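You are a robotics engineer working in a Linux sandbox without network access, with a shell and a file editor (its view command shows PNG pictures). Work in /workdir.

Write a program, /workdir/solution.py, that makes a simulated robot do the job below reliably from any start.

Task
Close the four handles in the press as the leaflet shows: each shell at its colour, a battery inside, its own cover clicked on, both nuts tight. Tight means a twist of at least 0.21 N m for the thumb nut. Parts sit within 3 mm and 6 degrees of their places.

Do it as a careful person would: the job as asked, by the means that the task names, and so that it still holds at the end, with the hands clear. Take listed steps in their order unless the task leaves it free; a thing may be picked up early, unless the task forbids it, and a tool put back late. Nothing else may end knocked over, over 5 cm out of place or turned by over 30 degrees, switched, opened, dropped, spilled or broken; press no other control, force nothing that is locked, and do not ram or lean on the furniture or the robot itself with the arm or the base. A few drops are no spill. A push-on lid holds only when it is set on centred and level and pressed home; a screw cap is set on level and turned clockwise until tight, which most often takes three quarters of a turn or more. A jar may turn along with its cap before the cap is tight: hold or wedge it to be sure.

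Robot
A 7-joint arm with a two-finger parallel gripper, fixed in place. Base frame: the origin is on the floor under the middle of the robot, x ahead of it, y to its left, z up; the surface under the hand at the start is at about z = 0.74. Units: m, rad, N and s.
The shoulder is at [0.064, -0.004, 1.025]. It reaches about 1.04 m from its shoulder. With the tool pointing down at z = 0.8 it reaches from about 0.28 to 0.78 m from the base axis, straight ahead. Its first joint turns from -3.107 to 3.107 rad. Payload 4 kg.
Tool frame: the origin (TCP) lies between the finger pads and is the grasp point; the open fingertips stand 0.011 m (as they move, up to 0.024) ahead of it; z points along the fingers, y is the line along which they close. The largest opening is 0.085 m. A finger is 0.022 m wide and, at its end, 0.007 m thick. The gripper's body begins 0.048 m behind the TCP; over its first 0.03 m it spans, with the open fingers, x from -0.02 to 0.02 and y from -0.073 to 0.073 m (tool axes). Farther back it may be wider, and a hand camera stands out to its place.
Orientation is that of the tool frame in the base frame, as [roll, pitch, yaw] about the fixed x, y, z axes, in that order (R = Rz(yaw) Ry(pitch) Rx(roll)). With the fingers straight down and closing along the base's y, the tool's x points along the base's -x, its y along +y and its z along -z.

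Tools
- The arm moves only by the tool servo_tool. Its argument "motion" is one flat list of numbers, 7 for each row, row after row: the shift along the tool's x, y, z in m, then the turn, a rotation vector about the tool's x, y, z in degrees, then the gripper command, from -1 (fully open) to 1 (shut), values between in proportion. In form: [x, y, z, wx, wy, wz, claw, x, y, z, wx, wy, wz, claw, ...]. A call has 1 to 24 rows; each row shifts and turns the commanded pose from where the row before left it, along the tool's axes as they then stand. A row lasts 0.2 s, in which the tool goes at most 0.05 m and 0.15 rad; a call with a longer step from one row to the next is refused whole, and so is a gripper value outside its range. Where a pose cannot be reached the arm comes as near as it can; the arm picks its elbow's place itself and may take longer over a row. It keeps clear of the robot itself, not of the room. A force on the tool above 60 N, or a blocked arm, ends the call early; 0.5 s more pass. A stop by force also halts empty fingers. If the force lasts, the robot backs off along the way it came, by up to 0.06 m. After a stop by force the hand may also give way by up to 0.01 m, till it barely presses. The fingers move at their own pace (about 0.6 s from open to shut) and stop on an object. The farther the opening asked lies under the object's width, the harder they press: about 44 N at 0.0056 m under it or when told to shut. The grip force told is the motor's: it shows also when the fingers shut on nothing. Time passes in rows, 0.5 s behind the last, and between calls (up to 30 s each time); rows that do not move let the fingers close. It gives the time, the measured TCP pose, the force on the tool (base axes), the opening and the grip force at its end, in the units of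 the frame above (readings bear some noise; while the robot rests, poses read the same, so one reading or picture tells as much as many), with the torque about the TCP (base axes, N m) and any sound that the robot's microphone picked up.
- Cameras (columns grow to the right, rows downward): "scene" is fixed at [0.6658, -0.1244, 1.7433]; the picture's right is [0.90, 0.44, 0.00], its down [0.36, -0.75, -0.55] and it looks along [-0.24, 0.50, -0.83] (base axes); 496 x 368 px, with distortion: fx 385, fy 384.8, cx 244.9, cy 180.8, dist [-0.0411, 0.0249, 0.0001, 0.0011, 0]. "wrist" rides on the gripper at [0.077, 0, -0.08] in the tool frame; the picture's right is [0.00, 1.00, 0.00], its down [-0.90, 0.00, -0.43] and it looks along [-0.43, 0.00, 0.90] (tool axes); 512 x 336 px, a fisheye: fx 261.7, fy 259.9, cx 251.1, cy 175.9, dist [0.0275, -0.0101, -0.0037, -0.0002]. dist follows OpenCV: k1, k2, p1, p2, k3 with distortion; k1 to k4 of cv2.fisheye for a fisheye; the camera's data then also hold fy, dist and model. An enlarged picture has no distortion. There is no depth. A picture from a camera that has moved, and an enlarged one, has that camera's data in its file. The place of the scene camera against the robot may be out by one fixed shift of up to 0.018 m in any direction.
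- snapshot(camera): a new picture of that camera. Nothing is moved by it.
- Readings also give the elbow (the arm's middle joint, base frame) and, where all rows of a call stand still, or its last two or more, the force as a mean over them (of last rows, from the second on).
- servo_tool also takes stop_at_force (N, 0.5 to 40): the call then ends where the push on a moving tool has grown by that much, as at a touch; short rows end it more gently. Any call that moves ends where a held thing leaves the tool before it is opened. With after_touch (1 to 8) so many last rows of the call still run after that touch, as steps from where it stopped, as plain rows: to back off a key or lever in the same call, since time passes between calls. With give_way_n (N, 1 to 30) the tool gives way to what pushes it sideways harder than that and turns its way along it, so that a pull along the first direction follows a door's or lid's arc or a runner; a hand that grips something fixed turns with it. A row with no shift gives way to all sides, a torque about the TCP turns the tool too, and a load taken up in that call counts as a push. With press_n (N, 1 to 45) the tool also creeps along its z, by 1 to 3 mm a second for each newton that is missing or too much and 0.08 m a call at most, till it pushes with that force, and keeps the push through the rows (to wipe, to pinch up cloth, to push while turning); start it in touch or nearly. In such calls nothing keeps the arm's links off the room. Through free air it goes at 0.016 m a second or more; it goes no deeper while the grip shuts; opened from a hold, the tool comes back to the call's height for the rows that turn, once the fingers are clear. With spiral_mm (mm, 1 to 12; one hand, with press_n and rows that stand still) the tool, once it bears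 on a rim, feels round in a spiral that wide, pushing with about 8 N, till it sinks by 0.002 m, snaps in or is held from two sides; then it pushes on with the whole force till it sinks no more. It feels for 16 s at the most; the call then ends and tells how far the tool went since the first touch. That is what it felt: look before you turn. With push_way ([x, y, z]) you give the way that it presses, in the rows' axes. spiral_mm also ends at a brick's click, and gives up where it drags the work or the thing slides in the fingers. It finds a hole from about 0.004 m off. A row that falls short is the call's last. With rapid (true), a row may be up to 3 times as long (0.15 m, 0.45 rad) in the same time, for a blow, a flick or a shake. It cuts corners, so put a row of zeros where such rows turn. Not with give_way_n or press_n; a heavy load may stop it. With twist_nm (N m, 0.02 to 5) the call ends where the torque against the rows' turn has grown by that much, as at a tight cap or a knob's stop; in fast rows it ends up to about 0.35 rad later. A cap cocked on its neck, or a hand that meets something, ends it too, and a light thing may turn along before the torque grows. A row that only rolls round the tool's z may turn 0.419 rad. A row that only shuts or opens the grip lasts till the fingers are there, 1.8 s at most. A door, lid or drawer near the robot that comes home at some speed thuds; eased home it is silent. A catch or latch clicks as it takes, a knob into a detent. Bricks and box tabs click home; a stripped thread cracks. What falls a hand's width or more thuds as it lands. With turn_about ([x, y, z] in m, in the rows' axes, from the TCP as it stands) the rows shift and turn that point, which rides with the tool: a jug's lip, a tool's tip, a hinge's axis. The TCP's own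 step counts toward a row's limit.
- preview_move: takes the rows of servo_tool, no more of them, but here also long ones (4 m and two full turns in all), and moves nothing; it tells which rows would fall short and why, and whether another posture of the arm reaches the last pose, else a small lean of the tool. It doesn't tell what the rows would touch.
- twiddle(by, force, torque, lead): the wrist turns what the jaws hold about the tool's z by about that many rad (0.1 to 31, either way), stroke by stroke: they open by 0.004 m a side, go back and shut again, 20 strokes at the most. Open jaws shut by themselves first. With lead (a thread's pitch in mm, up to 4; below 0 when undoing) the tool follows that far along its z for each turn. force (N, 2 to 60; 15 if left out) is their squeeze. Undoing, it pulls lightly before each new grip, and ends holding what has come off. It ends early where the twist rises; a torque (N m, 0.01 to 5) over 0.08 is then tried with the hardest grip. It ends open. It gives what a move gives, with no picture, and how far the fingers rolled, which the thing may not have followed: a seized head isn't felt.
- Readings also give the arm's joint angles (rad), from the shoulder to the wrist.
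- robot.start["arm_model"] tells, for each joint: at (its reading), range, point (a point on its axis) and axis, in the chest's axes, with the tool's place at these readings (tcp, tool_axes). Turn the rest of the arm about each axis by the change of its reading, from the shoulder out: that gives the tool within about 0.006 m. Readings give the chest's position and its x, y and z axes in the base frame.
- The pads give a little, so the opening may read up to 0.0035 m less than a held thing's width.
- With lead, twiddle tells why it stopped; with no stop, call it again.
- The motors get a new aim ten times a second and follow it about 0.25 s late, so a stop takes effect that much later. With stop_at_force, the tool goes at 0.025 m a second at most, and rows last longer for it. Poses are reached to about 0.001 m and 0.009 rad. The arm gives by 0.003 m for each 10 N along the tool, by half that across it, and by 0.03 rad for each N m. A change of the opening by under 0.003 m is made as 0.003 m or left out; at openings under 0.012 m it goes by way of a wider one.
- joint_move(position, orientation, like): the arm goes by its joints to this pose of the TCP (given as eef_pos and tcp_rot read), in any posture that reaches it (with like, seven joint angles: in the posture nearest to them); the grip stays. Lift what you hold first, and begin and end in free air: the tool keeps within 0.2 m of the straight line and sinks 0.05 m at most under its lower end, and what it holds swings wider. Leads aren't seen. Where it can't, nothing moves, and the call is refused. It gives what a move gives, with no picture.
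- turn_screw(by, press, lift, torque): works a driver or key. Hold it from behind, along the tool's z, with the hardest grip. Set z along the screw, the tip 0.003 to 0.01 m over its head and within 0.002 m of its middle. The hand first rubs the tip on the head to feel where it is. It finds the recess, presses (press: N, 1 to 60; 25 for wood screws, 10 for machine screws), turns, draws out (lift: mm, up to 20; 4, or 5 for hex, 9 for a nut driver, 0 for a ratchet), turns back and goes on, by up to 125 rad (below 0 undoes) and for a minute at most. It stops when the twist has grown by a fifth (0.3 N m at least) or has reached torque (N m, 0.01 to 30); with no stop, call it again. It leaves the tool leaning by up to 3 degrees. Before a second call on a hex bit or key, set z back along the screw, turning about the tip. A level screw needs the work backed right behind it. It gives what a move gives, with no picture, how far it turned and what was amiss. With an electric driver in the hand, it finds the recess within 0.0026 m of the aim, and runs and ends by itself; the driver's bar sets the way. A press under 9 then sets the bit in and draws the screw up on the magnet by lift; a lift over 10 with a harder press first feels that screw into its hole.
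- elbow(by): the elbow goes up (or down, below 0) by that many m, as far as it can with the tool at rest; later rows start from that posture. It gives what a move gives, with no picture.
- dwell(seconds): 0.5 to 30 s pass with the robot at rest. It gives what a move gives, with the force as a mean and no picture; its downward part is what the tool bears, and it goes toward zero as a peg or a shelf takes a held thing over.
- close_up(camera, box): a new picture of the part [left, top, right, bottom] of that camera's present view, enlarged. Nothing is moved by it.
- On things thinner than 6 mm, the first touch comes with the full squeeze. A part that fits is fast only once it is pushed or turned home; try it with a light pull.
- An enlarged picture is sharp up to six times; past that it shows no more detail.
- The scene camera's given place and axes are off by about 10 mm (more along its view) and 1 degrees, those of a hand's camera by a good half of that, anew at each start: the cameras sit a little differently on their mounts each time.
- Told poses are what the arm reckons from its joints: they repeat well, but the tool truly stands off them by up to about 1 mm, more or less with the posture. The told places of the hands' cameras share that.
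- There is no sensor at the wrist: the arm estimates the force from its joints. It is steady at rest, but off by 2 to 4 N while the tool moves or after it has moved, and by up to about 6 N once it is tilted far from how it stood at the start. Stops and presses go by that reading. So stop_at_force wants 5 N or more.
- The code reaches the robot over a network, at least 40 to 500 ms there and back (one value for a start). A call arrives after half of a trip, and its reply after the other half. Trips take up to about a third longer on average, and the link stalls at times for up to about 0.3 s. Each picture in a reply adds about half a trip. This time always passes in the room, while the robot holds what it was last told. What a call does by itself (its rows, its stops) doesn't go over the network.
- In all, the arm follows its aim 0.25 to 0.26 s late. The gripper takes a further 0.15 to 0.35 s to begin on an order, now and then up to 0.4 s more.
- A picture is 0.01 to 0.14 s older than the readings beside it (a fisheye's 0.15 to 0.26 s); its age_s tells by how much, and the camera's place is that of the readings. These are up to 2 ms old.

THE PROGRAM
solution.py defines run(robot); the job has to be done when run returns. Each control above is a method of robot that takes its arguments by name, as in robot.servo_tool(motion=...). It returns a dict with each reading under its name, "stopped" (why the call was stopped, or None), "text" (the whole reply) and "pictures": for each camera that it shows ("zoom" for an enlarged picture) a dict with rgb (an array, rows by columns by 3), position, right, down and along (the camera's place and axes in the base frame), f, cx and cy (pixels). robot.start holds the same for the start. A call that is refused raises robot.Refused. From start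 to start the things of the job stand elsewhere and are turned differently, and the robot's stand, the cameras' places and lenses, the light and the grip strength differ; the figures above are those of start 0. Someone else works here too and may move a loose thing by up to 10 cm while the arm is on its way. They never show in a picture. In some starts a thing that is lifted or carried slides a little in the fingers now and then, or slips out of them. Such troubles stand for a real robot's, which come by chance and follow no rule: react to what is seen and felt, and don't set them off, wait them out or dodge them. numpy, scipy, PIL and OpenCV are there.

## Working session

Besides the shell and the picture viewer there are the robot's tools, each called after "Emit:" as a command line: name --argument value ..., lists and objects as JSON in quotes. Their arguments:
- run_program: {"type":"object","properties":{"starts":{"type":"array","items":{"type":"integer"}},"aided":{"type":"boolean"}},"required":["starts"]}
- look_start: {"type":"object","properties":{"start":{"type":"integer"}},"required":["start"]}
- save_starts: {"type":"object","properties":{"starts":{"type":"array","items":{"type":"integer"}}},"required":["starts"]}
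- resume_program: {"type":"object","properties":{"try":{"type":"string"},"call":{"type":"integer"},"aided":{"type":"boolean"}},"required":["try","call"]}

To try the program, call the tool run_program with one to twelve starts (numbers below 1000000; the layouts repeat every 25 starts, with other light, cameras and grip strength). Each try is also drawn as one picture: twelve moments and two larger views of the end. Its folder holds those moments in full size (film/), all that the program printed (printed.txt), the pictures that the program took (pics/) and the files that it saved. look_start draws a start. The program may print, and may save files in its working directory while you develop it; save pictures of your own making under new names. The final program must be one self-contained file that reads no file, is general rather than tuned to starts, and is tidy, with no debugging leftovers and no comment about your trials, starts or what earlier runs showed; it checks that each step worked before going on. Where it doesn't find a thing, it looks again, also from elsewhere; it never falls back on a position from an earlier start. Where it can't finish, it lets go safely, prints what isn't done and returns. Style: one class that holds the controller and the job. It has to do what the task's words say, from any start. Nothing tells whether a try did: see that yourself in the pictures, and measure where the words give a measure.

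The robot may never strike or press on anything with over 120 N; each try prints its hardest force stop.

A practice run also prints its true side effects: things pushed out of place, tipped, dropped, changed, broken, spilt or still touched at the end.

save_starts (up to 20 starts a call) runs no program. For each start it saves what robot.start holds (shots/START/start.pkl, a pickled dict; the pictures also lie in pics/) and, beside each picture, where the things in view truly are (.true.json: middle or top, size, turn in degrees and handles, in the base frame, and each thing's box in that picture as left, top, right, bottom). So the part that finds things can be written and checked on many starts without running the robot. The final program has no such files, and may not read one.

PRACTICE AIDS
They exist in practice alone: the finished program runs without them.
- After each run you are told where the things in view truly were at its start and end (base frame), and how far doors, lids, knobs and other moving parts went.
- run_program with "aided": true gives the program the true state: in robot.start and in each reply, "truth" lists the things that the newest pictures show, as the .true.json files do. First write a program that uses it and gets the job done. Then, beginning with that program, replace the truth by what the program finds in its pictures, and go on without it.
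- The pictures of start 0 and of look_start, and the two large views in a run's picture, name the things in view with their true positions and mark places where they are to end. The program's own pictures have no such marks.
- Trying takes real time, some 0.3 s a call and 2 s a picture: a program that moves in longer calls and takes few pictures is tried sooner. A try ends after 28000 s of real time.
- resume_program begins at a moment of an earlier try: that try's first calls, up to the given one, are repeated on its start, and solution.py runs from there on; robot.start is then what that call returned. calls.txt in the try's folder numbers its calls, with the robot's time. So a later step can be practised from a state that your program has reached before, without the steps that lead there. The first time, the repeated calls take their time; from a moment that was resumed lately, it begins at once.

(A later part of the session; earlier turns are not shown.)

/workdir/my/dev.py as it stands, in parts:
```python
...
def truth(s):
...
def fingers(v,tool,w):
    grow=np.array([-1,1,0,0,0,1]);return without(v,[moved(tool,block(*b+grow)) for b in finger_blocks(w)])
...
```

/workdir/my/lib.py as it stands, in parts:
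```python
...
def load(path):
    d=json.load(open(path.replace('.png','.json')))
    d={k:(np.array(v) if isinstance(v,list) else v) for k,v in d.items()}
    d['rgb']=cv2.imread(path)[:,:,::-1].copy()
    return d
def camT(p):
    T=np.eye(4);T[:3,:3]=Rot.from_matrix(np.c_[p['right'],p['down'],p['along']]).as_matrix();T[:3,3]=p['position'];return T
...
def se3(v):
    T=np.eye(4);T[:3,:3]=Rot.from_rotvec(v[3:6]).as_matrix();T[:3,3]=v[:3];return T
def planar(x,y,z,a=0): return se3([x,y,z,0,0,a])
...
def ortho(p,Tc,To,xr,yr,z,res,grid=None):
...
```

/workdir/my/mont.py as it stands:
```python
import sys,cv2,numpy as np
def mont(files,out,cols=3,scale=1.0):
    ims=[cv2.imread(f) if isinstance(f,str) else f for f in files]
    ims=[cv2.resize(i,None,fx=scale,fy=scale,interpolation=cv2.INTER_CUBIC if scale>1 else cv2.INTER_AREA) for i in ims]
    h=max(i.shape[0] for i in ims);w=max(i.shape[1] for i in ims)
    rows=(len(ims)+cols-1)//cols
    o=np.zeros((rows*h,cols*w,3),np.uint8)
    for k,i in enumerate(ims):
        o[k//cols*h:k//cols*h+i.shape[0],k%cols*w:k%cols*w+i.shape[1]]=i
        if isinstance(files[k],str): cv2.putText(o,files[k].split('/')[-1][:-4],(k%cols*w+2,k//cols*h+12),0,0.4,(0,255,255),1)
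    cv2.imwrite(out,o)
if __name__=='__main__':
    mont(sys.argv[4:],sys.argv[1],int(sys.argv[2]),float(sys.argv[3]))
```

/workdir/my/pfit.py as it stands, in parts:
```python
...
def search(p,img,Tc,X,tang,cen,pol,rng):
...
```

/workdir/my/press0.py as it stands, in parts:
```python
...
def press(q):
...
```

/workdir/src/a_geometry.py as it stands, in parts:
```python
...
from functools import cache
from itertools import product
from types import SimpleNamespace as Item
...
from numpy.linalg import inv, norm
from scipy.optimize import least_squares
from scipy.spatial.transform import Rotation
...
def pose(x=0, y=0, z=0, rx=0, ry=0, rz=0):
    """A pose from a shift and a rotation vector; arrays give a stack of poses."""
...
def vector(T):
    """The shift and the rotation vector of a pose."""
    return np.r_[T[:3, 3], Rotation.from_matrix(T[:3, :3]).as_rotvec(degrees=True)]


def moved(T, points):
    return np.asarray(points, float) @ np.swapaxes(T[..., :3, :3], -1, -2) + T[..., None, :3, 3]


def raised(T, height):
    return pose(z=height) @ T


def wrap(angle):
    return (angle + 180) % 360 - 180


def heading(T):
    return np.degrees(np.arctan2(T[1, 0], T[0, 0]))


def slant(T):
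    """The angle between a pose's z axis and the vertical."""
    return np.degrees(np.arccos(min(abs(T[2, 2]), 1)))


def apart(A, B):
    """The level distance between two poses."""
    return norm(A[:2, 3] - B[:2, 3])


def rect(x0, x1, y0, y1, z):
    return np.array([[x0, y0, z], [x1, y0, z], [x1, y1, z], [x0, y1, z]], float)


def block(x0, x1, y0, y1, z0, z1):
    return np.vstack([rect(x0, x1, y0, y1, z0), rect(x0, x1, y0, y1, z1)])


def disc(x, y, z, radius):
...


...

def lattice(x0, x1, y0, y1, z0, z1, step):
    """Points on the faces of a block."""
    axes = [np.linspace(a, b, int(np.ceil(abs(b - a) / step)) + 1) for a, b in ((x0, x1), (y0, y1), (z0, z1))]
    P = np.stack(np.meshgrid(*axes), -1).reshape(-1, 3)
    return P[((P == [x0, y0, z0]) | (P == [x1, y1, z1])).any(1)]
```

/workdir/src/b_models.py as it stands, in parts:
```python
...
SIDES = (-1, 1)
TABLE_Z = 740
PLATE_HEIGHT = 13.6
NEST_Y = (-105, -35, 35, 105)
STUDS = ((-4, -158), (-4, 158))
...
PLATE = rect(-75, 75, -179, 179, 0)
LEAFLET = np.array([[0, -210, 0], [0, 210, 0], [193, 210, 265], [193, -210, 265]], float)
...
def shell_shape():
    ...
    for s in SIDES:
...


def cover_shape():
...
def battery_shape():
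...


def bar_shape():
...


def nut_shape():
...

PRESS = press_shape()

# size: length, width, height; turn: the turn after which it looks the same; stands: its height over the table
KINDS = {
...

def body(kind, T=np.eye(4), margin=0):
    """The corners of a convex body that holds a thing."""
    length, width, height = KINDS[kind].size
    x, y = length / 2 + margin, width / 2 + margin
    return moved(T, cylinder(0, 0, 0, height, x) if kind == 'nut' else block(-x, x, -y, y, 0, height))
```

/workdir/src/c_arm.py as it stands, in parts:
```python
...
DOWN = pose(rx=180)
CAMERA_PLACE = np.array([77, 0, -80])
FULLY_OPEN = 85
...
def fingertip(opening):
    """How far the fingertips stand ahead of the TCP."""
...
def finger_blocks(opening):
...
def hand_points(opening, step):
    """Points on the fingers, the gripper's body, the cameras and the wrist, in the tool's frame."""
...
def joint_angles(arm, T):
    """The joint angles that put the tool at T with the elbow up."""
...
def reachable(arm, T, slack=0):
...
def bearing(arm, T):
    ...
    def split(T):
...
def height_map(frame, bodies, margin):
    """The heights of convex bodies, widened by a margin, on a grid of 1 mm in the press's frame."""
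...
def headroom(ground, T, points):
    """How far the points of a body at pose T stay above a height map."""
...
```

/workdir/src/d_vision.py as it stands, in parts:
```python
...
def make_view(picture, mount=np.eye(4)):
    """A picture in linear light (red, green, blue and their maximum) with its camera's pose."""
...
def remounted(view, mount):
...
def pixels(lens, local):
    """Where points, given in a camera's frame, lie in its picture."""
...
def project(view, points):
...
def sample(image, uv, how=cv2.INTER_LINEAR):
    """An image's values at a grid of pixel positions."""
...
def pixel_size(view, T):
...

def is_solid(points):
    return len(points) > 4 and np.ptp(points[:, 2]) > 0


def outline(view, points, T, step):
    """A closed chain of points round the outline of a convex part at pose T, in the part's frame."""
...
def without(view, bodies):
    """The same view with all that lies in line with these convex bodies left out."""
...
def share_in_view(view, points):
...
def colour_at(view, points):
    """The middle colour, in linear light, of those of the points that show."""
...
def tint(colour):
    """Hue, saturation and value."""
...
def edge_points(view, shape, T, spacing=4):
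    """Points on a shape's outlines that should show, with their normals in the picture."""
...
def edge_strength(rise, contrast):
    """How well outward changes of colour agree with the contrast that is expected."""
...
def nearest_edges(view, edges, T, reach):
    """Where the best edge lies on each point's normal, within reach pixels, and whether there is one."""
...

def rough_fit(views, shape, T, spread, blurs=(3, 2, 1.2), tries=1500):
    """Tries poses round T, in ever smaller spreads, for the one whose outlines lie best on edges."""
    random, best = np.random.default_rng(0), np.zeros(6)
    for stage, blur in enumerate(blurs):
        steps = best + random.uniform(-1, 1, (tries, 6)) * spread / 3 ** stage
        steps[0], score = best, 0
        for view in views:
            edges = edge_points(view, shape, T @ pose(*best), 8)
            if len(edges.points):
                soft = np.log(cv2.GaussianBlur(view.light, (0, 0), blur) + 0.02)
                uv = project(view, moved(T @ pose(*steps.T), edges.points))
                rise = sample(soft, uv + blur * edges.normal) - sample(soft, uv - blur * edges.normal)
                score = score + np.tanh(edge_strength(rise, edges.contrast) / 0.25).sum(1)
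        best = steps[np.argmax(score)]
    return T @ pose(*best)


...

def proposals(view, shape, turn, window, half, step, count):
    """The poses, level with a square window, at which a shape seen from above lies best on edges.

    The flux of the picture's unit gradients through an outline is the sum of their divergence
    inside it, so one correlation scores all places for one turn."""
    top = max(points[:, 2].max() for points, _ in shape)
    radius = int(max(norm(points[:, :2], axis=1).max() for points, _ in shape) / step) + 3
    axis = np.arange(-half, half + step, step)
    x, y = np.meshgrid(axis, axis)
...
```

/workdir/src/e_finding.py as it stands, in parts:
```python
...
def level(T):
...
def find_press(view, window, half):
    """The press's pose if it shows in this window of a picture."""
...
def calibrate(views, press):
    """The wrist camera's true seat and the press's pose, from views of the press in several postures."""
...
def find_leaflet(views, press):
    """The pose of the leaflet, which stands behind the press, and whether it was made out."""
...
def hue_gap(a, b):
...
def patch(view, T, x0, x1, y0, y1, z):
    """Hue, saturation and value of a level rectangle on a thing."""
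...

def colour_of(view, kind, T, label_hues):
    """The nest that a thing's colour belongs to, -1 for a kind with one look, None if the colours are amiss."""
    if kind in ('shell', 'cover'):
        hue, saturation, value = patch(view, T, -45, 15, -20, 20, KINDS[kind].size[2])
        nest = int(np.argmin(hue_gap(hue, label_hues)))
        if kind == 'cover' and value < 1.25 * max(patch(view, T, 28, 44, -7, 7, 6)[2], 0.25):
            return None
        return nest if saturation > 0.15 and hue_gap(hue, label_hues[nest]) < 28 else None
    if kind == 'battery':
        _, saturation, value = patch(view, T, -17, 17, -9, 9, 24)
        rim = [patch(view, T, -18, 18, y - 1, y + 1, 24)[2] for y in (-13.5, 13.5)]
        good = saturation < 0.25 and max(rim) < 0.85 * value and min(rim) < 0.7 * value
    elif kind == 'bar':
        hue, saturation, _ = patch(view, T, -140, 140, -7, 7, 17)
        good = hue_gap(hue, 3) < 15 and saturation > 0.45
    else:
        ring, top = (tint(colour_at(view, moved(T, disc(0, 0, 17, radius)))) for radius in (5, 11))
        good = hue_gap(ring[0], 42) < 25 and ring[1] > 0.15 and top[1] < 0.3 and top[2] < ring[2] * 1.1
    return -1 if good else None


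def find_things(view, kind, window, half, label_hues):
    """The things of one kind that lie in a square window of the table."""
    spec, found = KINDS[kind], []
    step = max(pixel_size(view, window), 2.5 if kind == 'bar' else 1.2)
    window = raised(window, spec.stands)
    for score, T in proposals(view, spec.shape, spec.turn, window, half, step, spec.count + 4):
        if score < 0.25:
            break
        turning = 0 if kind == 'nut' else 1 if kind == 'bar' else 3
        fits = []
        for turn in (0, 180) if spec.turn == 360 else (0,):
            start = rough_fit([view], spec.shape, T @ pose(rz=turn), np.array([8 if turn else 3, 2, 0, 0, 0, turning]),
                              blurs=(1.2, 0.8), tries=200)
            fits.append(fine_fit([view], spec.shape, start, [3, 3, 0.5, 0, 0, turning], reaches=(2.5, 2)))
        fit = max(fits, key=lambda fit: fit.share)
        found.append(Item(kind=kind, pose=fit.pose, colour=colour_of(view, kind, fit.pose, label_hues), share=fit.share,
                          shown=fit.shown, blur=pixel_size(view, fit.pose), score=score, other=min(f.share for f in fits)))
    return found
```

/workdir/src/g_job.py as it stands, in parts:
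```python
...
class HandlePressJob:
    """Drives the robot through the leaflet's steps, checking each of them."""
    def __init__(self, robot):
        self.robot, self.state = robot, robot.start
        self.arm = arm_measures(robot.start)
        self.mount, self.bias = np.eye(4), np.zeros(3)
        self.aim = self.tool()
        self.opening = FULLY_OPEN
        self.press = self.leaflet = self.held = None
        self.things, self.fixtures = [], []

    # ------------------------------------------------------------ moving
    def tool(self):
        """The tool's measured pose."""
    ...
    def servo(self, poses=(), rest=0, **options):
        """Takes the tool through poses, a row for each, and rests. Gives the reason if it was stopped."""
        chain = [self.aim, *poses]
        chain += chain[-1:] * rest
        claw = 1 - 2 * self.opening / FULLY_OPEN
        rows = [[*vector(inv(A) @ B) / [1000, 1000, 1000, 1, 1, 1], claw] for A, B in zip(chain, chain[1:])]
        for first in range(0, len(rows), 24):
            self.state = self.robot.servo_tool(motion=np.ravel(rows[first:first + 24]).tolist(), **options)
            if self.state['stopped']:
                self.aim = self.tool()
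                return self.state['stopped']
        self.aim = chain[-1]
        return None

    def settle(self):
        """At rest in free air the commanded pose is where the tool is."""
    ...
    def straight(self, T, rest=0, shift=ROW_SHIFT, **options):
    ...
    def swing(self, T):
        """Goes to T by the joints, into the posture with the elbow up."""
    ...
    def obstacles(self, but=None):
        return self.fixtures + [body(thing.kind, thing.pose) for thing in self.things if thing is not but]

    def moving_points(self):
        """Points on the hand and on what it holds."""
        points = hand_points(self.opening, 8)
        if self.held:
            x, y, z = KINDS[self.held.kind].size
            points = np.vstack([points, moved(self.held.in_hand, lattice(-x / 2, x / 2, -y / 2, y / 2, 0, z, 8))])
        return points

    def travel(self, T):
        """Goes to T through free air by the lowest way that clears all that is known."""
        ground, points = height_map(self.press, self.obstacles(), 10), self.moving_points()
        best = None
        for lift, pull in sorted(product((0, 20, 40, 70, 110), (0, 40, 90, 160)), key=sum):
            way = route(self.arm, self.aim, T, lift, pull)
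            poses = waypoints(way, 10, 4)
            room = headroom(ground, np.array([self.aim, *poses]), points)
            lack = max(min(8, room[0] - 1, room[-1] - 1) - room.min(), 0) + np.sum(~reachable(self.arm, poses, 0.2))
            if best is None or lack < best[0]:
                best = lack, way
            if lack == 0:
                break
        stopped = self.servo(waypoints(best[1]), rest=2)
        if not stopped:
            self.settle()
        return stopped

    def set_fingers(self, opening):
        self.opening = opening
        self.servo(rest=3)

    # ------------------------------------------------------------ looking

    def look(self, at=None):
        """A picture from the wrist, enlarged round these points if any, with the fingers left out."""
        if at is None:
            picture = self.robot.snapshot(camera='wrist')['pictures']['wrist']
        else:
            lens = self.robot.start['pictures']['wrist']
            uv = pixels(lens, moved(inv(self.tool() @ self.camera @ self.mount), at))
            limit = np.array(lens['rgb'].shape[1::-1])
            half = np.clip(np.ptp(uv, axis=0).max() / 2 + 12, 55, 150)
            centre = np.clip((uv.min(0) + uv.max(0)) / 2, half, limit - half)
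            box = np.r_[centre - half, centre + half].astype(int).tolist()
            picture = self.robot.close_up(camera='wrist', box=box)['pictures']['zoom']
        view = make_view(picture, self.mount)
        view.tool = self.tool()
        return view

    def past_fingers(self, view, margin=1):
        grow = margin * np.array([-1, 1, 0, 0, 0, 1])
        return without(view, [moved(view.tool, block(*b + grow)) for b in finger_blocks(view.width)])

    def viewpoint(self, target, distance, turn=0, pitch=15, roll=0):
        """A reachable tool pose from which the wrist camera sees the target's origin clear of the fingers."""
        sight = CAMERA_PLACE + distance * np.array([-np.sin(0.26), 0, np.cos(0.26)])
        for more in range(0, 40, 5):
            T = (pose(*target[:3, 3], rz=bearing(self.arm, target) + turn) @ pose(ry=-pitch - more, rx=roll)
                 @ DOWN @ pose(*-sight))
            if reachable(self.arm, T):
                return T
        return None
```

```bash
cd /workdir; python3 - <<'E'
p='/workdir/src/e_finding.py';s=open(p).read()
s=s.replace("spec.count + 4):\n        if score < 0.25:\n            break","3 * spec.count + 3):\n        if score < 0.2 or any(f.share>0.75 and f.colour is not None and apart(f.pose,T)<35 for f in found):\n            continue")
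s=s.replace("np.array([8 if turn else 3, 2, 0, 0, 0, turning]),\n                              blurs=(1.2, 0.8), tries=200)","np.array([spec.size[0] / 5, 2, 0, 0, 0, turning]),\n                              blurs=(1.2, 0.8), tries=400)")
open(p,'w').write(s)
E
python3 my/t4.py shell runs/009_start{0,1,3,4,10} > my/o.txt & python3 my/t4.py battery,cover,bar,nut runs/009_start{0,1,3,4,10} > my/o2.txt; wait
cat > my/summ.py <<'E'
import sys,re,collections,numpy as np
L=[l for f in sys.argv[1:] for l in open(f)]
g=lambda l,k:float(re.search(k+r' ([-\d.]+)',l).group(1))
for kind in('shell','battery','cover','bar','nut'):
    ok=[l for l in L if l.startswith('OK  '+kind)];bad=[l for l in L if l.startswith('BAD '+kind)]
    if not ok: continue
    print('==',kind,len(ok),'share pct',np.percentile([g(l,'share') for l in ok],[0,10,50]).round(2),'score',np.percentile([g(l,'score') for l in ok],[0,10,50]).round(2),'none',sum('None' in l for l in ok))
    for l in sorted(ok,key=lambda l:g(l,'share'))[:4]+[l for l in ok if 'None' in l][:8]+sorted(bad,key=lambda l:-g(l,'share'))[:6]+[l for l in L if l.startswith('MISS '+kind)][:10]: print(l,end='')
E
python3 my/summ.py my/o.txt my/o2.txt
```

```text
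== shell 41 share pct [0.69 0.79 0.86] score [0.21 0.25 0.32] none 0
OK  shell 3 over pink h 3 score 0.26 share 0.69 other 0.46 shown 1.00 blur 1.82 [-0.59  0.05 -0.39  0.54] 2.3
OK  shell 3 left blue h 0 score 0.31 share 0.78 other 0.51 shown 0.84 blur 1.51 [ 0.14 -0.95 -0.42 -0.27] 2.7
OK  shell 1 over blue h 0 score 0.21 share 0.79 other 0.53 shown 0.78 blur 2.29 [-0.74  3.21 -0.36  0.47] 2.8
OK  shell 3 c3 pink h 3 score 0.30 share 0.79 other 0.46 shown 1.00 blur 1.07 [ 0.23  0.06 -0.51  0.2 ] 1.7
BAD shell 3 c4 green  2 score 0.22 share 0.59 other 0.55 shown 0.63 blur 1.23 [ -45.58   -0.36   -0.41 -178.12] 2.1
BAD shell 0 c3 green  2 score 0.25 share 0.55 other 0.43 shown 1.00 blur 1.32 [-47.16   0.4   -0.65 177.22] 1.8
BAD shell 0 over green  2 score 0.20 share 0.53 other 0.49 shown 1.00 blur 1.84 [-34.32  -0.21  -0.79   2.49] 2.5
BAD shell 1 left blue h 0 score 0.20 share 0.51 other 0.50 shown 1.00 blur 1.42 [-19.99   2.92  -0.37   2.4 ] 3.0
BAD shell 1 over pink h 3 score 0.20 share 0.50 other 0.46 shown 1.00 blur 1.85 [ -29.29   -0.81   -0.41 -176.9 ] 2.8
BAD shell 3 c3 green  2 score 0.22 share 0.49 other 0.35 shown 0.85 blur 1.15 [38.06 -0.15 -0.41 -3.85] 1.7
== battery 75 share pct [1. 1. 1.] score [0.54 0.77 0.95] none 0
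OK  battery 0 over batter -1 score 0.95 share 1.00 other 1.00 shown 1.00 blur 1.56 [-0.04  2.23 -0.72 -0.79] 0.8
OK  battery 0 over batter -1 score 0.94 share 1.00 other 1.00 shown 1.00 blur 1.60 [-1.35  1.75 -0.72  0.23] 0.8
OK  battery 0 over batter -1 score 0.94 share 1.00 other 1.00 shown 1.00 blur 1.55 [ 0.59 -1.42 -0.73 -0.33] 0.8
OK  battery 0 over batter -1 score 0.76 share 1.00 other 1.00 shown 0.86 blur 1.68 [-0.1   1.27 -0.72  0.28] 0.8
BAD battery 1 c2 batter -1 score 0.50 share 0.93 other 0.93 shown 0.58 blur 1.01 [-6.13 -2.07 -0.39  0.55] 0.6
BAD battery 0 right batter -1 score 0.67 share 0.92 other 0.92 shown 1.00 blur 1.86 [-142.37 -432.71   -0.75  -12.79] 0.6
BAD battery 0 c2 batter -1 score 0.44 share 0.92 other 0.92 shown 0.50 blur 1.04 [-0.79 -5.9  -0.72 -3.23] 0.7
BAD battery 4 c3 batter -1 score 0.62 share 0.89 other 0.89 shown 1.00 blur 1.29 [164.9  -39.59   0.32  45.84] 0.3
BAD battery 1 right batter -1 score 0.66 share 0.83 other 0.83 shown 1.00 blur 1.83 [456.75  96.28  -0.38 -77.37] 0.6
BAD battery 1 right batter -1 score 0.63 share 0.79 other 0.79 shown 1.00 blur 1.78 [432.67 193.1   -0.38 -76.72] 0.6
== cover 80 share pct [0.48 0.68 0.86] score [0.38 0.48 0.93] none 9
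OK  cover 10 c2 pink h 3 score 0.42 share 0.48 other 0.42 shown 0.81 blur 1.45 [ 1.52  2.68  0.26 -4.25] 1.7
OK  cover 10 over green  2 score 0.61 share 0.62 other 0.59 shown 0.79 blur 1.90 [1.34 2.37 0.18 3.7 ] 2.1
OK  cover 3 c3 yellow 1 score 0.42 share 0.63 other 0.42 shown 0.81 blur 1.43 [ 1.27  0.98 -0.22 -3.82] 1.7
OK  cover 0 over blue h 0 score 0.50 share 0.66 other 0.48 shown 0.80 blur 1.75 [-0.55  1.06 -0.76 -0.83] 2.7
OK  cover 1 over pink h None score 0.94 share 0.69 other 0.56 shown 0.78 blur 1.80 [-2.08 -0.67 -0.43  0.25] 2.5
OK  cover 1 over pink h None score 0.56 share 0.69 other 0.53 shown 0.78 blur 1.80 [-2.51 -0.71 -0.45 -0.2 ] 2.5
OK  cover 3 over pink h None score 0.93 share 1.00 other 0.77 shown 0.78 blur 1.80 [ 0.38 -0.67 -0.43  0.88] 2.4
OK  cover 3 over green  None score 0.93 share 1.00 other 0.75 shown 0.83 blur 1.81 [ 0.82 -0.75 -0.43  0.25] 2.4
OK  cover 3 over pink h None score 0.55 share 1.00 other 0.62 shown 0.78 blur 1.80 [ 0.19 -0.51 -0.45  0.3 ] 2.4
OK  cover 3 c1 yellow None score 0.45 share 0.86 other 0.52 shown 0.42 blur 1.01 [ 1.14 -0.5  -0.46  0.41] 2.1
OK  cover 3 c2 pink h None score 0.73 share 0.72 other 0.59 shown 0.80 blur 1.35 [ 0.08  0.17 -0.5   0.43] 1.7
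OK  cover 3 c2 pink h None score 0.50 share 0.72 other 0.58 shown 0.80 blur 1.35 [ 0.07  0.28 -0.46  0.19] 1.7
BAD cover 0 left blue h 2 score 0.44 share 0.97 other 0.83 shown 0.85 blur 1.34 [-67.48 524.56  -0.73 -10.42] 2.8
BAD cover 0 left yellow 0 score 0.45 share 0.94 other 0.85 shown 0.88 blur 1.44 [ -45.88  524.96   -0.75 -132.89] 2.8
BAD cover 1 left yellow 3 score 0.60 share 0.93 other 0.79 shown 0.88 blur 1.30 [ 65.54 504.41  -0.4  -13.36] 2.8
BAD cover 1 left yellow 2 score 0.41 share 0.91 other 0.89 shown 0.87 blur 1.36 [ -72.07  481.91   -0.42 -119.66] 2.8
BAD cover 0 over yellow 0 score 0.54 share 0.90 other 0.82 shown 0.83 blur 1.90 [ -47.71  533.23   -0.67 -131.09] 2.7
BAD cover 4 left yellow 2 score 0.48 share 0.90 other 0.78 shown 0.85 blur 1.33 [-17.92 502.17   0.27  -1.6 ] 2.5
== bar 50 share pct [0.79 0.8  0.99] score [0.31 0.42 0.51] none 0
OK  bar 0 c1 clamp  -1 score 0.46 share 0.79 other 0.79 shown 0.56 blur 1.40 [-1.75 -0.52 -0.69  0.04] 1.6
OK  bar 0 c1 clamp  -1 score 0.42 share 0.79 other 0.79 shown 0.56 blur 1.40 [-1.76 -0.48 -0.67  0.03] 1.6
OK  bar 0 c1 clamp  -1 score 0.41 share 0.79 other 0.79 shown 0.56 blur 1.40 [-1.75 -0.43 -0.67  0.01] 1.6
OK  bar 0 c1 clamp  -1 score 0.38 share 0.79 other 0.79 shown 0.56 blur 1.40 [-1.71 -0.57 -0.7   0.06] 1.6
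BAD bar 3 over clamp  -1 score 0.72 share 1.00 other 1.00 shown 0.56 blur 1.70 [-11.66   1.28  -0.44  -0.32] 1.6
BAD bar 4 c2 clamp  -1 score 0.28 share 1.00 other 1.00 shown 0.23 blur 1.06 [42.28  0.93  0.3  -0.57] 0.9
BAD bar 4 c3 clamp  -1 score 0.55 share 1.00 other 1.00 shown 0.48 blur 1.24 [40.57  1.56  0.23 -1.04] 0.9
BAD bar 4 c3 clamp  -1 score 0.55 share 1.00 other 1.00 shown 0.48 blur 1.22 [-19.5    2.64   0.23  -1.03] 0.9
BAD bar 4 c3 clamp  -1 score 0.53 share 1.00 other 1.00 shown 0.48 blur 1.22 [-29.84   2.92   0.27  -1.08] 0.9
BAD bar 10 over clamp  -1 score 0.66 share 1.00 other 1.00 shown 0.53 blur 1.71 [-34.02  -2.42   0.13  -0.05] 1.2
== nut 10 share pct [0.93 0.99 1.  ] score [0.49 0.49 0.56] none 0
OK  nut 0 over thumb  -1 score 0.53 share 0.93 other 0.93 shown 1.00 blur 2.17 [ 0.9   1.18 -0.57  0.  ] 0.2
OK  nut 0 left thumb  -1 score 0.49 share 1.00 other 1.00 shown 1.00 blur 1.45 [ 0.67 -1.7  -0.68  0.  ] 0.2
OK  nut 1 right thumb  -1 score 0.59 share 1.00 other 1.00 shown 1.00 blur 1.48 [-1.65 -1.06 -0.34  0.  ] 0.2
OK  nut 1 left thumb  -1 score 0.49 share 1.00 other 1.00 shown 1.00 blur 1.50 [ 1.78  2.15 -0.34  0.  ] 0.2
BAD nut 1 left thumb  -1 score 0.39 share 0.65 other 0.65 shown 1.00 blur 1.40 [-32.37  86.65  -0.38   0.  ] 0.2
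BAD nut 3 right thumb  -1 score 0.48 share 0.52 other 0.52 shown 1.00 blur 1.41 [-182.22  146.46   -0.39    0.  ] 0.2
BAD nut 4 over thumb  -1 score 0.59 share 0.50 other 0.50 shown 1.00 blur 2.27 [-1.14 13.47  0.28  0.  ] 0.2
BAD nut 0 left thumb  -1 score 0.39 share 0.48 other 0.48 shown 1.00 blur 1.92 [ 176.27 -187.71   -0.8     0.  ] 0.2
BAD nut 4 c4 thumb  -1 score 0.37 share 0.47 other 0.47 shown 0.77 blur 1.45 [ 28.39 284.96   0.28   0.  ] 0.1
BAD nut 10 right thumb  -1 score 0.50 share 0.45 other 0.45 shown 1.00 blur 1.43 [-165.09  136.18    0.17    0.  ] 0.2
```

```bash
cd /workdir; cat > my/t5.py <<'E'
from dev import *
d='runs/009_start3';S=pickle.load(open(d+'/survey.pkl','rb'));L=S['log'];P,M,Lf,hues=pickle.load(open(d+'/cal.pkl','rb'))
import lib
E2=pickle.load(open('my/ex2.pkl','rb'));q0=pickle.load(open('my/pq2.pkl','rb'));D=lib.se3(np.array([q0['D%d'%i] for i in range(6)])*1e-3)
ims=[]
for i,z in((16,0.0),(16,-0.009),(14,0.0),(17,0.0)):
    p=E2[i]['pics'][0];p=dict(p,rgb=np.uint8(np.clip(p['rgb']*2.2,0,255)))
    ims.append(lib.ortho(p,lib.camT(p)@D,lib.planar(0.465,-0.2297,0.7526,0.025),(-0.07,0.21),(-0.12,0.045),z,0.00036,0.01))
mont(ims,'my/m.png',4)
E
python3 my/t5.py
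```

```text
(no output)
```

View /workdir/my/m.png

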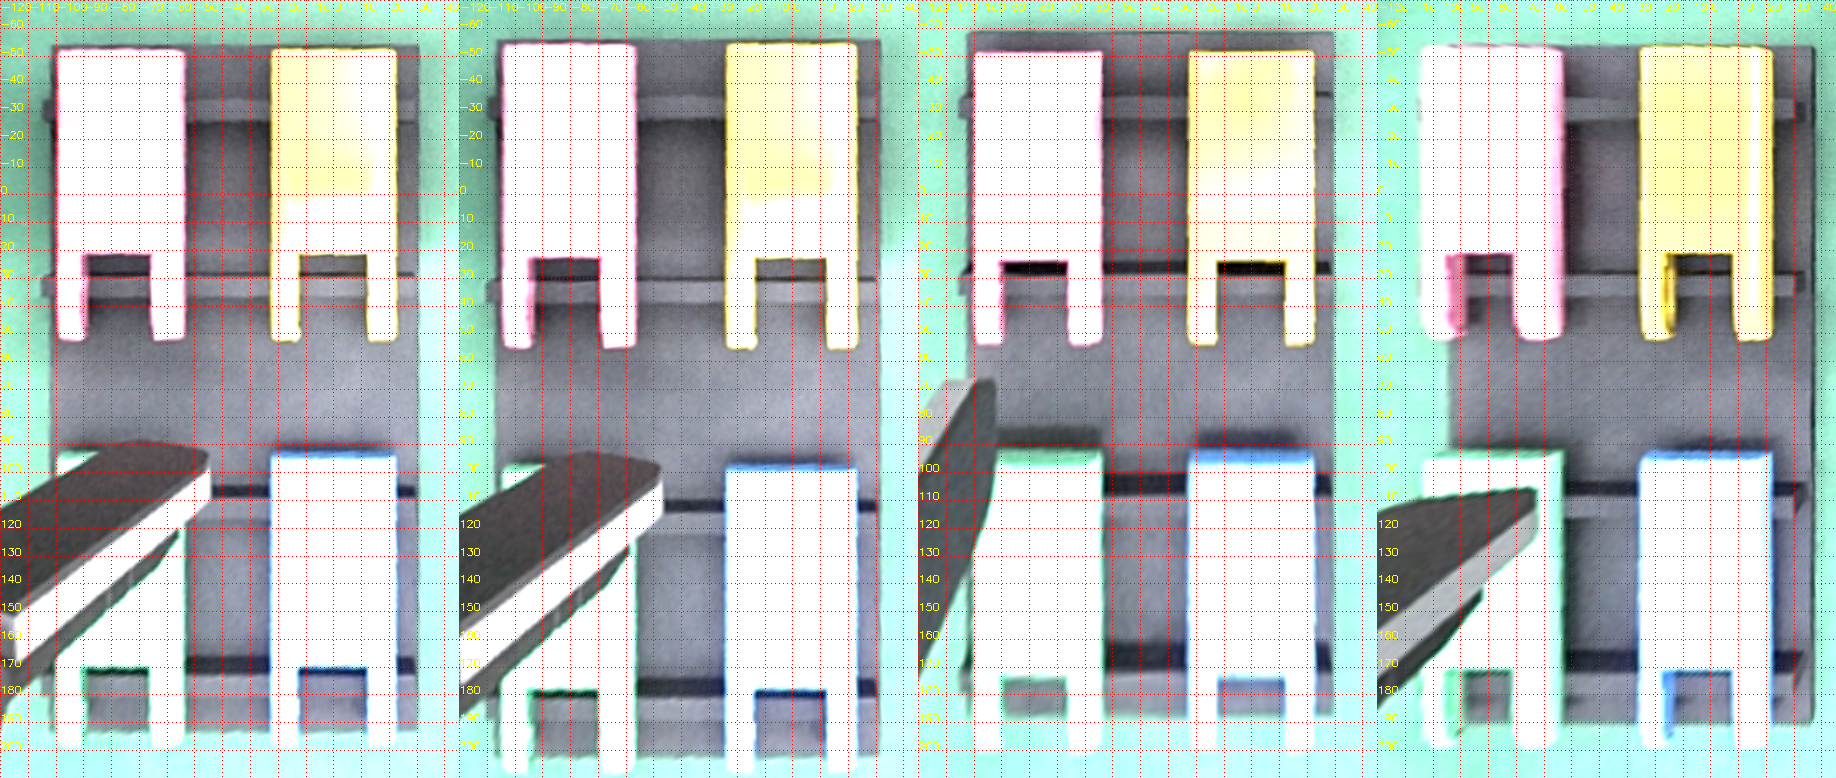

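```bash
cd /workdir; python3 - <<'E'
p='/workdir/src/b_models.py';s=open(p).read()
a=s.index("# size: length");b=s.index("def body")
s=s[:a]+'''# size: length, width, height. turn: the turn after which it looks the same. stands: the heights over the table
# at which it is looked for. score, share: how well its outline must match. play: how far off its place it may sit.
KINDS = {
    'shell': Item(shape=shell_shape(), size=(105, 44, 27), turn=360, count=4, stands=(0,), score=0.2, share=0.72),
    'battery': Item(shape=battery_shape(), size=(53, 38, 24), turn=180, count=4, stands=(0,), score=0.6, share=0.93),
    'cover': Item(shape=cover_shape(), size=(103, 44, 6), turn=360, count=4, stands=(13, 0), score=0.65, share=0.6),
    'bar': Item(shape=bar_shape(), size=(348, 22, 17), turn=180, count=1, stands=(0,), score=0.25, share=0.75),
    'nut': Item(shape=nut_shape(), size=(32, 32, 17), turn=0, count=2, stands=(0,), score=0.3, share=0.8),
}
HUES = {'blue': 208, 'yellow': 50, 'green': 146, 'pink': 338}
SHELL_IN_NEST, BATTERY_IN_SHELL, COVER_ON_SHELL = pose(8.7), pose(-17.6, 0, 1.6), pose(-2.6, 0, 27.2)
BAR_ON_STUDS = pose(-4, 0, 34, rz=90)
NUT_ON_TIP, NUT_ON_BAR = 58.7, 51


'''+s[b:]+'''def press_bodies(T):
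    return [moved(T, points) for points, _ in PRESS if is_solid(points) or points is PLATE]


def leaflet_bodies(T):
    """The leaning leaflet as a flight of steps."""
    return [moved(T, rect(193 * k / 60, 230, -210, 210, 265 * (k + 1) / 60)) for k in range(60)]


def rest_bodies(cover):
    """The part of the cover rest that lies under one cover: the board and two rails."""
    return [moved(cover, rect(x0, x1, -38, 38, z)) for x0, x1, z in ((-72, 72, -9), (-34, -26, 0), (29, 37, 0))]


'''
open(p,'w').write(s)

p='/workdir/src/d_vision.py';s=open(p).read()
a=s.index("def rough_fit");b=s.index("def proposals")
s=s[:a]+'''def rough_fit(views, shape, T, spread, blurs=(3, 2, 1.2), tries=1500, pivot=np.eye(4)):
    """Tries poses round T, in ever smaller spreads, for the one whose outlines lie best on edges.

    The spread is given for shifts along and turns about the axes of the pivot, a frame on the shape."""
    random, best = np.random.default_rng(0), np.zeros(6)

    def at(v):
        return T @ pivot @ pose(*v) @ inv(pivot)

    for stage, blur in enumerate(blurs):
        steps = best + random.uniform(-1, 1, (tries, 6)) * spread / 3 ** stage
        steps[0], score = best, 0
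        for view in views:
            edges = edge_points(view, shape, at(best), 8)
            if len(edges.points):
                soft = np.log(cv2.GaussianBlur(view.light, (0, 0), blur) + 0.02)
                uv = project(view, moved(at(steps.T), edges.points))
                rise = sample(soft, uv + blur * edges.normal) - sample(soft, uv - blur * edges.normal)
                score = score + np.tanh(edge_strength(rise, edges.contrast) / 0.25).sum(1)
        best = steps[np.argmax(score)]
    return at(best)


def fine_fit(views, shape, T, spread, reaches=(4, 2.5, 2), pivot=np.eye(4), mount_spread=np.zeros(6)):
    """Least-squares fit of a shape's pose, and of the camera's mount if that has a spread.

    Gives the pose, the mount's correction, the share of outline points that lie on an edge
    and the share that could be seen."""
    scale = np.r_[spread, mount_spread].astype(float)
    free, v, share, shown = np.flatnonzero(scale), np.zeros(12), 0, 0

    def at(v):
        return T @ pivot @ pose(*v[:6]) @ inv(pivot)

    def misfit(v, matches):
        T_now, mount = at(v), pose(*v[6:])
        return np.concatenate([np.sum((pixels(view.lens, moved(inv(view.pose @ mount) @ T_now, points)) - uv) * normal, 1)
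                               for view, points, uv, normal in matches])

    for reach in reaches:
        matches, expected, shown = [], 0, 0
        for view in views:
            turned = Item(**{**vars(view), 'pose': view.pose @ pose(*v[6:])})
            edges = edge_points(turned, shape, at(v))
            if len(edges.points):
                uv, found = nearest_edges(turned, edges, at(v), reach)
                matches.append((view, edges.points[found], uv[found], edges.normal[found]))
                expected, shown = expected + len(found), max(shown, edges.shown)
        if sum(len(match[1]) for match in matches) < 8:
            share = 0
            break
        errors = misfit(v, matches)
        slopes = np.array([(misfit(v + 0.01 * np.eye(12)[i], matches) - errors) / 0.01 for i in free]).T
        change, prior = np.zeros(len(free)), 1 / scale[free] ** 2
        for width in np.geomspace(reach / 2, reach / 5, 6):
            weighted = slopes.T / (1 + ((errors + slopes @ change) / width) ** 2)
            change = -np.linalg.solve(weighted @ slopes + np.diag(prior), weighted @ errors + prior * v[free])
        v[free] += change
        share = np.sum(abs(errors + slopes @ change) < 0.6 * reach) / expected
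    return Item(pose=at(v), mount=pose(*v[6:]), share=share, shown=shown)


'''+s[b:]
s=s.replace('''def is_solid(points):
    return len(points) > 4 and np.ptp(points[:, 2]) > 0


''','')
open(p,'w').write(s)
p='/workdir/src/a_geometry.py';s=open(p).read()
s=s.replace('''def lattice(''','''def is_solid(points):
    return len(points) > 4 and np.ptp(points[:, 2]) > 0


def lattice(''')
open(p,'w').write(s)

p='/workdir/src/e_finding.py';s=open(p).read()
a=s.index("def colour_of")
s=s[:a]+'''def read_labels(views, press):
    """The colours of the four nests."""
    gaps = np.zeros((len(NEST_Y), len(HUES)))
    for view, (nest, y) in product(views, enumerate(NEST_Y)):
        hue, saturation, _ = patch(view, press, -70, -62, y - 22, y + 22, 0)
        gaps[nest] += saturation * hue_gap(hue, np.array(list(HUES.values())))
    return [list(HUES)[k] for k in linear_sum_assignment(gaps)[1]]


def colour_of(view, kind, T):
    """The name of a thing's colour, or None if the colours there don't suit its kind."""
    if kind in ('shell', 'cover'):
        hue, saturation, _ = patch(view, T, -45, 15, -20, 20, KINDS[kind].size[2])
        name = min(HUES, key=lambda name: hue_gap(hue, HUES[name]))
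        return name if saturation > 0.1 and hue_gap(hue, HUES[name]) < 40 else None
    if kind == 'battery':
        _, saturation, value = patch(view, T, -17, 17, -9, 9, 24)
        rim = [patch(view, T, -18, 18, y - 1, y + 1, 24)[2] for y in (-13.5, 13.5)]
        return 'black' if saturation < 0.25 and max(rim) < 0.9 * value and min(rim) < 0.75 * value else None
    if kind == 'bar':
        hue, saturation, value = patch(view, T, -140, 140, -7, 7, 17)
        ends = [s for s in SIDES if share_in_view(view, moved(T, disc(158 * s, 0, 17, 11))) == 1]
        holes = [patch(view, T, 158 * s - 2, 158 * s + 2, -2, 2, 17)[2] < 0.8 * value for s in ends]
        return 'red' if hue_gap(hue, 3) < 15 and saturation > 0.4 and holes and all(holes) else None
    ring, top = (tint(colour_at(view, moved(T, disc(0, 0, 17, radius)))) for radius in (5, 11))
    return 'black' if hue_gap(ring[0], 42) < 25 and ring[1] > 0.15 and top[1] < 0.3 and top[2] < 1.1 * ring[2] else None


def obliqueness(view, T):
    return np.degrees(np.arctan2(apart(view.pose, T), view.pose[2, 3] - T[2, 3]))


def lying_spread(kind, shift, height, turn):
    """The spread of the pose of a thing that lies level."""
    return np.array([shift, shift, height, 0, 0, turn * {'nut': 0, 'bar': 0.3}.get(kind, 1)])


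def follow(view, thing):
    """The fit of a thing that is looked for where it was last seen."""
    shape = KINDS[thing.kind].shape
    T = rough_fit([view], shape, thing.pose, lying_spread(thing.kind, 3, 0, 2), blurs=(1.5, 1), tries=200)
    return fine_fit([view], shape, T, lying_spread(thing.kind, 3, 0.4, 2), reaches=(2.5, 2))


def find_things(view, kind, window, half):
    """The things of one kind that lie in a square window of the table."""
    spec, found = KINDS[kind], []
    step = max(pixel_size(view, window), 2.5 if kind == 'bar' else 1.2)
    offers = [offer for height in spec.stands
              for offer in proposals(view, spec.shape, spec.turn, raised(window, height), half, step, 3 * spec.count + 3)]
    for score, T in sorted(offers, key=lambda offer: -offer[0]):
        if score < spec.score or obliqueness(view, T) > 45 or any(apart(T, t.pose) < spec.size[0] / 3 for t in found):
            continue
        fits = []
        for turn in (0, 180) if spec.turn == 360 else (0,):
            spread = lying_spread(kind, 2, 0, 3) + [spec.size[0] / 5, 0, 0, 0, 0, 0]
            start = rough_fit([view], spec.shape, T @ pose(rz=turn), spread, blurs=(1.2, 0.8), tries=400)
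            fits.append(fine_fit([view], spec.shape, start, lying_spread(kind, 3, 0.4, 3), reaches=(2.5, 2)))
        fit = max(fits, key=lambda fit: fit.share)
        colour = colour_of(view, kind, fit.pose)
        if colour and fit.share > spec.share and fit.shown > (0.4 if kind == 'bar' else 0.85 if kind == 'battery' else 0.65):
            found.append(Item(kind=kind, colour=colour, pose=fit.pose, blur=pixel_size(view, fit.pose) / fit.shown ** 2,
                              state='loose', spoilt=[]))
            view = without(view, [body(kind, fit.pose)])
    return found


'''
open(p,'w').write(s)
E
sed -i 's/^from scipy.optimize import least_squares/from scipy.optimize import least_squares, linear_sum_assignment/' src/a_geometry.py
cat > src/f_grasps.py <<'E'
# ---------------------------------------------------------------- ways to take hold

APPROACH = 60


def grasp(x, y, height, turn, pitch, width, opening, cost, final):
    """A hold with the lowest corner of the fingertips at this height on the thing.

    A pitch lifts the camera's side of the hand. Only a final hold may bring a thing to its place."""
    middle = height + 11 * abs(np.sin(np.radians(pitch)))
    T = pose(x, y, middle, rz=turn) @ pose(ry=-pitch) @ DOWN @ pose(z=-fingertip(width))
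    return Item(pose=T, height=height, width=width, opening=opening, final=final,
                cost=cost + abs(pitch) / 8 + max(20 + width - opening, 0) / 8)


@cache
def grasps(kind):
    """All holds on a kind of thing, the best first."""
    pitches = (0, 8, -8, 15, 22, 30, 38)
    holds = []
    if kind == 'shell':
        for x, height, turn, pitch, opening in product((-10, -20, -32, -40, 2, 14, 25), (9, 13, 16.5, 19), (0, 180),
                                                       pitches, (64, 56, 51)):
            holds.append(grasp(x, 0, height, turn, pitch, 44, opening, abs(x + 10) / 15 + (height - 9) ** 2 / 25 + turn / 90,
                               pitch < 20 and turn == 0))
        for pitch, turn in product(pitches[:-1], (0, 180)):
            shift = 6 * np.tan(np.radians(pitch)) * (1 - turn / 90)
            holds.append(grasp(-51.8, shift, 15, turn + 90, pitch, 1.5, 14, 6, False))
            holds += [grasp(x + shift, 21.2 * s, 15, turn, pitch, 1.5, 14, 7, False) for x, s in product((-10, -25), SIDES)]
    elif kind == 'battery':
        for x, height, turn, pitch, opening in product((0, -9, 9), (12, 16), (0, 180), pitches, (58, 50, 45)):
            holds.append(grasp(x, 0, height, turn, pitch, 38, opening, abs(x) / 6 + (height - 12) / 2, pitch < 20))
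        for y, height, turn, pitch, opening in product((0, -6, 6), (12, 16), (-90, 90), pitches, (73, 65, 60)):
            holds.append(grasp(0, y, height, turn, pitch, 53, opening, 1 + abs(y) / 6 + (height - 12) / 2, False))
    elif kind == 'cover':
        for x, height, turn, pitch, opening in product((-5, -12, 4, -20), (-2, 0.6), (0, 180), pitches[:-2], (62, 55, 51)):
            holds.append(grasp(x, 0, height, turn, pitch, 44, opening, abs(x + 5) / 10 + 2 * (height > 0) + turn / 90,
                               turn == 0))
    elif kind == 'bar':
        for x, turn, opening in product((0, -12, 12, -25, 25), (0, 180), (42, 32)):
            holds.append(grasp(x, 0, 5, turn, 0, 22, opening, abs(x) / 5, True))
    else:
        for turn, height, pitch, opening in product(range(0, 360, 15), (3, 7), pitches, (52, 42)):
            holds.append(grasp(0, 0, height, turn, pitch, 32, opening, (height - 3) / 2, pitch == 0))
    return sorted(holds, key=lambda hold: hold.cost)


def alike(kind, T):
    """The poses in which a thing looks as it does at T."""
    return T @ pose(rz=np.arange(0, 360, KINDS[kind].turn or 15))


def workable(arm, T):
    """Whether the tool reaches T and can come down to it from above."""
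    return reachable(arm, T) & reachable(arm, raised(T, APPROACH))


def twist_cost(arm, T):
    return (joint_angles(arm, T)[..., 6] / 2) ** 2


def hand_clears(ground, T, hold, opening):
    return all(headroom(ground, T, hand_points(span, 4)) > 0.5 for span in (hold.width, opening))


def release_pose(kind, place, hold):
    """The tool's pose for letting go. A battery is let go with the fingertips just over the shell's rim."""
    return raised(place @ hold, max(26.5 - moved(hold, hand_points(38, 4))[:, 2].min(), 0) if kind == 'battery' else 0)


E
python3 - <<'E'
p='/workdir/src/g_job.py';s=open(p).read()
a=s.index("    def moving_points");b=s.index("    def travel")
s=s[:a]+'''    def moving_points(self):
        """Points on the hand and on what it holds."""
        if not self.held:
            return hand_points(self.opening, 8)
        x, y, z = KINDS[self.held.kind].size
        return np.vstack([hand_points(self.held.hold.width, 8),
                          moved(self.held.in_hand, lattice(-x / 2, x / 2, -y / 2, y / 2, 0, z, 8))])

    def over(self, T, least=APPROACH):
        """The lowest pose straight over T from which the hand and its load are free to travel."""
        ground, points = height_map(self.press, self.obstacles(), 10), self.moving_points()
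        while least < 130 and headroom(ground, raised(T, least), points) < 10 and reachable(self.arm, raised(T, least + 4), 0.1):
            least += 4
        return raised(T, least)

'''+s[b:]
s=s.replace('''        return self.fixtures + [body(thing.kind, thing.pose) for thing in self.things if thing is not but]
''','''        return self.fixtures + [body(t.kind, t.pose) for t in self.things if t is not but and t.state != 'held']
''')
s=s.replace('''        self.things, self.fixtures = [], []
''','''        self.things, self.fixtures, self.table, self.nests = [], [], [], []
        self.snaps = 0
''')
s=s.replace('''        self.mount, self.bias = np.eye(4), np.zeros(3)
        self.aim = self.tool()
''','''        self.mount, self.bias = np.eye(4), np.zeros(3)
        self.aim = self.tool()
        self.camera = inv(self.aim) @ make_view(robot.start['pictures']['wrist']).told
''')
s=s.replace('''            if self.state['stopped']:
                self.aim = self.tool()
''','''            self.snaps += 'snap' in str(self.state.get('heard'))
            if self.state['stopped']:
                self.aim = self.tool()
''')
a=s.index("    # ------------------------------------------------------------ looking")
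s=s[:a]+'''    # ------------------------------------------------------------ looking

    def look(self, at=None):
        """A picture from the wrist, enlarged round these points if any."""
        if at is None:
            picture = self.robot.snapshot(camera='wrist')['pictures']['wrist']
        else:
            lens = self.robot.start['pictures']['wrist']
            uv = pixels(lens, moved(inv(self.tool() @ self.camera @ self.mount), at))
            limit = np.array(lens['rgb'].shape[1::-1])
            half = np.clip(np.ptp(uv, axis=0).max() / 2 + 12, 60, 145)
            centre = np.clip((uv.min(0) + uv.max(0)) / 2, half, limit - half)
            box = np.r_[centre - half, centre + half].astype(int).tolist()
            picture = self.robot.close_up(camera='wrist', box=box)['pictures']['zoom']
        view = make_view(picture, self.mount)
        view.tool = self.tool()
        grow = np.array([-1, 1, 0, 0, 0, 1])
        return without(view, [moved(view.tool, block(*b + grow)) for b in finger_blocks(self.width())])

    def viewpoint(self, target, distance, turn=0, pitch=15):
        """A reachable tool pose from which the wrist camera sees the target's origin clear of the fingers."""
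        sight = CAMERA_PLACE + distance * np.array([-np.sin(0.35), 0, np.cos(0.35)])
        poses = (pose(*target[:3, 3], rz=bearing(self.arm, target) + turn) @ pose(ry=-pitch - np.array([0, 5, -8, 10, -15, 18, 25, 35]))
                 @ DOWN @ pose(*-sight))
        return poses[reachable(self.arm, poses).argmax()]

    def look_from(self, *viewpoint):
        self.opening = FULLY_OPEN
        self.travel(self.viewpoint(*viewpoint))
        return self.look()

    def locate_press(self):
        """Finds the press and gives the wrist's picture of it from above."""
        level_with_plate = pose(z=TABLE_Z + PLATE_HEIGHT)
        guess = find_press(make_view(self.robot.start['pictures']['scene']), level_with_plate @ pose(400, 100), 650)
        sweep = [level_with_plate @ pose(rz=angle) @ pose(550) for angle in (45, 0, -45, 90, -90)]
        for target in ([] if guess is None else [guess]) + sweep:
            target = pose(*target[:2, 3], level_with_plate[2, 3])
            if self.swing(self.viewpoint(target, 370)):
                view = self.look()
                self.press = find_press(view, target, 330)
                if self.press is not None:
                    self.press[2, 3] = level_with_plate[2, 3]
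                    return view
        raise RuntimeError('the press was not found')

    def survey(self):
        """Finds the press, the true seat of the wrist camera, the leaflet and the loose things."""
        views = [self.locate_press()]
        self.fixtures = press_bodies(self.press) + leaflet_bodies(self.press @ pose(130, 0, -PLATE_HEIGHT))
        for spread in (1, 0.7, 1.2):
            for x, y, distance, turn, pitch in ((20, -330, 350, 0, 15), (0, -60, 210, -55, 0), (20, -50, 220, 0, 25),
                                                (0, 50, 200, 0, -5), (0, 60, 210, 55, 0), (20, 330, 350, 0, 15)):
                views.append(self.look_from(self.press @ pose(x, y * spread), distance, turn * spread, pitch))
            seat = calibrate(views, self.press)
            if seat:
                break
        else:
            raise RuntimeError('the press could not be measured')
        self.press, self.mount = seat.press, seat.mount
        self.align_readings(views)
        views = [remounted(view, self.mount) for view in views]
        self.nests = [Item(colour=colour, y=y, shell=self.press @ pose(0, y) @ SHELL_IN_NEST)
                      for colour, y in zip(read_labels(views, self.press), NEST_Y)]
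        self.leaflet = find_leaflet(views, self.press)
        if self.leaflet is not None:
            self.fixtures = press_bodies(self.press) + leaflet_bodies(self.leaflet)
            self.table += [moved(self.leaflet, LEAFLET[:2])]
        self.table += [moved(self.press, PLATE)]
        for view in (views[-1], views[1], views[0]):
            self.observe(view)

    def align_readings(self, views):
        """Finds the fixed shift between the told poses of the tool and those of its camera."""
        terms = np.vstack([np.c_[np.eye(3), view.tool[:3, :3]] for view in views])
        shifts = np.concatenate([view.told[:3, 3] - view.tool[:3, 3] for view in views])
        self.bias, self.camera[:3, 3] = np.linalg.lstsq(terms, shifts, rcond=None)[0].reshape(2, 3)
        self.aim = pose(*self.bias) @ self.aim

    def loose(self, kind):
        return [thing for thing in self.things if thing.kind == kind and thing.state == 'loose']

    def forget(self, thing):
        thing.state = 'gone'
        self.things = [t for t in self.things if t is not thing]

    def observe(self, view):
        """Brings the list of loose things up to date with what a picture shows."""
        fixed = [moved(self.press, PLATE)] + [body(t.kind, t.pose) for t in self.things if t.state == 'placed']
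        view = without(view, fixed + ([] if self.leaflet is None else [moved(self.leaflet, LEAFLET)]))
        for thing in [thing for kind in KINDS for thing in self.loose(kind)]:
            spec = KINDS[thing.kind]
            shown = edge_points(view, spec.shape, thing.pose).shown
            if shown > 0.3 and obliqueness(view, thing.pose) < 42:
                fit, blur = follow(view, thing), pixel_size(view, thing.pose) / shown ** 2
                if fit.share > 0.85 * spec.share:
                    if blur < 1.2 * thing.blur and thing.kind != 'bar':
                        thing.pose, thing.blur = fit.pose, blur
                elif shown > 0.6:
                    self.forget(thing)
        table_z = self.press[2, 3] - PLATE_HEIGHT
        reach = (view.pose[2, 3] - table_z) / -view.pose[2, 2]
        window = pose(*(view.pose[:2, 3] + reach * view.pose[:2, 2]), table_z)
        for kind in KINDS:
            if sum(thing.kind == kind and thing.state == 'placed' for thing in self.things) < KINDS[kind].count:
                rest = without(view, [body(t.kind, t.pose, 1) for t in self.things])
                for thing in find_things(rest, kind, window, min(0.9 * reach, 330)):
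                    self.take_note(thing)

    def take_note(self, thing):
        """Adds a thing that was newly seen, in place of what was known of it."""
        x, y, _ = moved(inv(self.press), thing.pose[:3, 3])[0]
        if not (-330 < x < 330 and abs(y) < 640):
            return
        for old in self.loose(thing.kind):
            if apart(old.pose, thing.pose) < 25 or thing.colour != 'black' and old.colour == thing.colour:
                self.forget(old)
        self.things.append(thing)
        self.table.append(body(thing.kind, thing.pose))
        if thing.kind == 'cover' and thing.pose[2, 3] > self.press[2, 3] - 5:
            self.fixtures += rest_bodies(thing.pose)

    def wanted(self, kind):
        """The loose things of a kind that have a place to go to."""
        return [thing for thing in self.loose(kind) if self.place_for(thing)]

    def search(self, kind):
        """Looks over the table from more and more sides until a wanted thing of this kind is seen."""
        spots = [self.press @ pose(x, y) for x, y in product((-150, 80), (-400, -140, 140, 400))]
        here = self.tool()
        spots = [pose(*here[:2, 3], self.press[2, 3])] + sorted(spots, key=lambda spot: apart(spot, here))
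        for (distance, turn), spot in product(((290, 0), (240, 40)), spots):
            self.observe(self.look_from(spot, distance, turn))
            if self.wanted(kind):
                return
        raise RuntimeError(f'a {kind} was not found')

    # ------------------------------------------------------------ planning

    def place_for(self, thing):
        """The open place that a thing belongs in, or None."""
        places = {
            'shell': [(nest, nest.shell) for nest in self.nests if nest.colour == thing.colour],
            'battery': [(nest, nest.shell @ BATTERY_IN_SHELL) for nest in self.nests],
            'cover': [(nest, nest.shell @ COVER_ON_SHELL) for nest in self.nests if nest.colour == thing.colour],
            'bar': [(None, self.press @ BAR_ON_STUDS)],
            'nut': [(None, self.press @ pose(x, y, NUT_ON_TIP)) for x, y in STUDS],
        }
        placed = [t for t in self.things if t.kind == thing.kind and t.state == 'placed']
        for nest, T in places[thing.kind]:
            if all(apart(t.pose, T) > 20 for t in placed):
                return Item(nest=nest, pose=T)
        return None

    def delivery(self, kind, place, hold, posts):
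        """The turn of its place into which a thing can be put with this hold, or None."""
        goals = alike(kind, place.pose)
        tools = release_pose(kind, goals, hold.pose)
        for k in np.argsort(twist_cost(self.arm, tools))[:3]:
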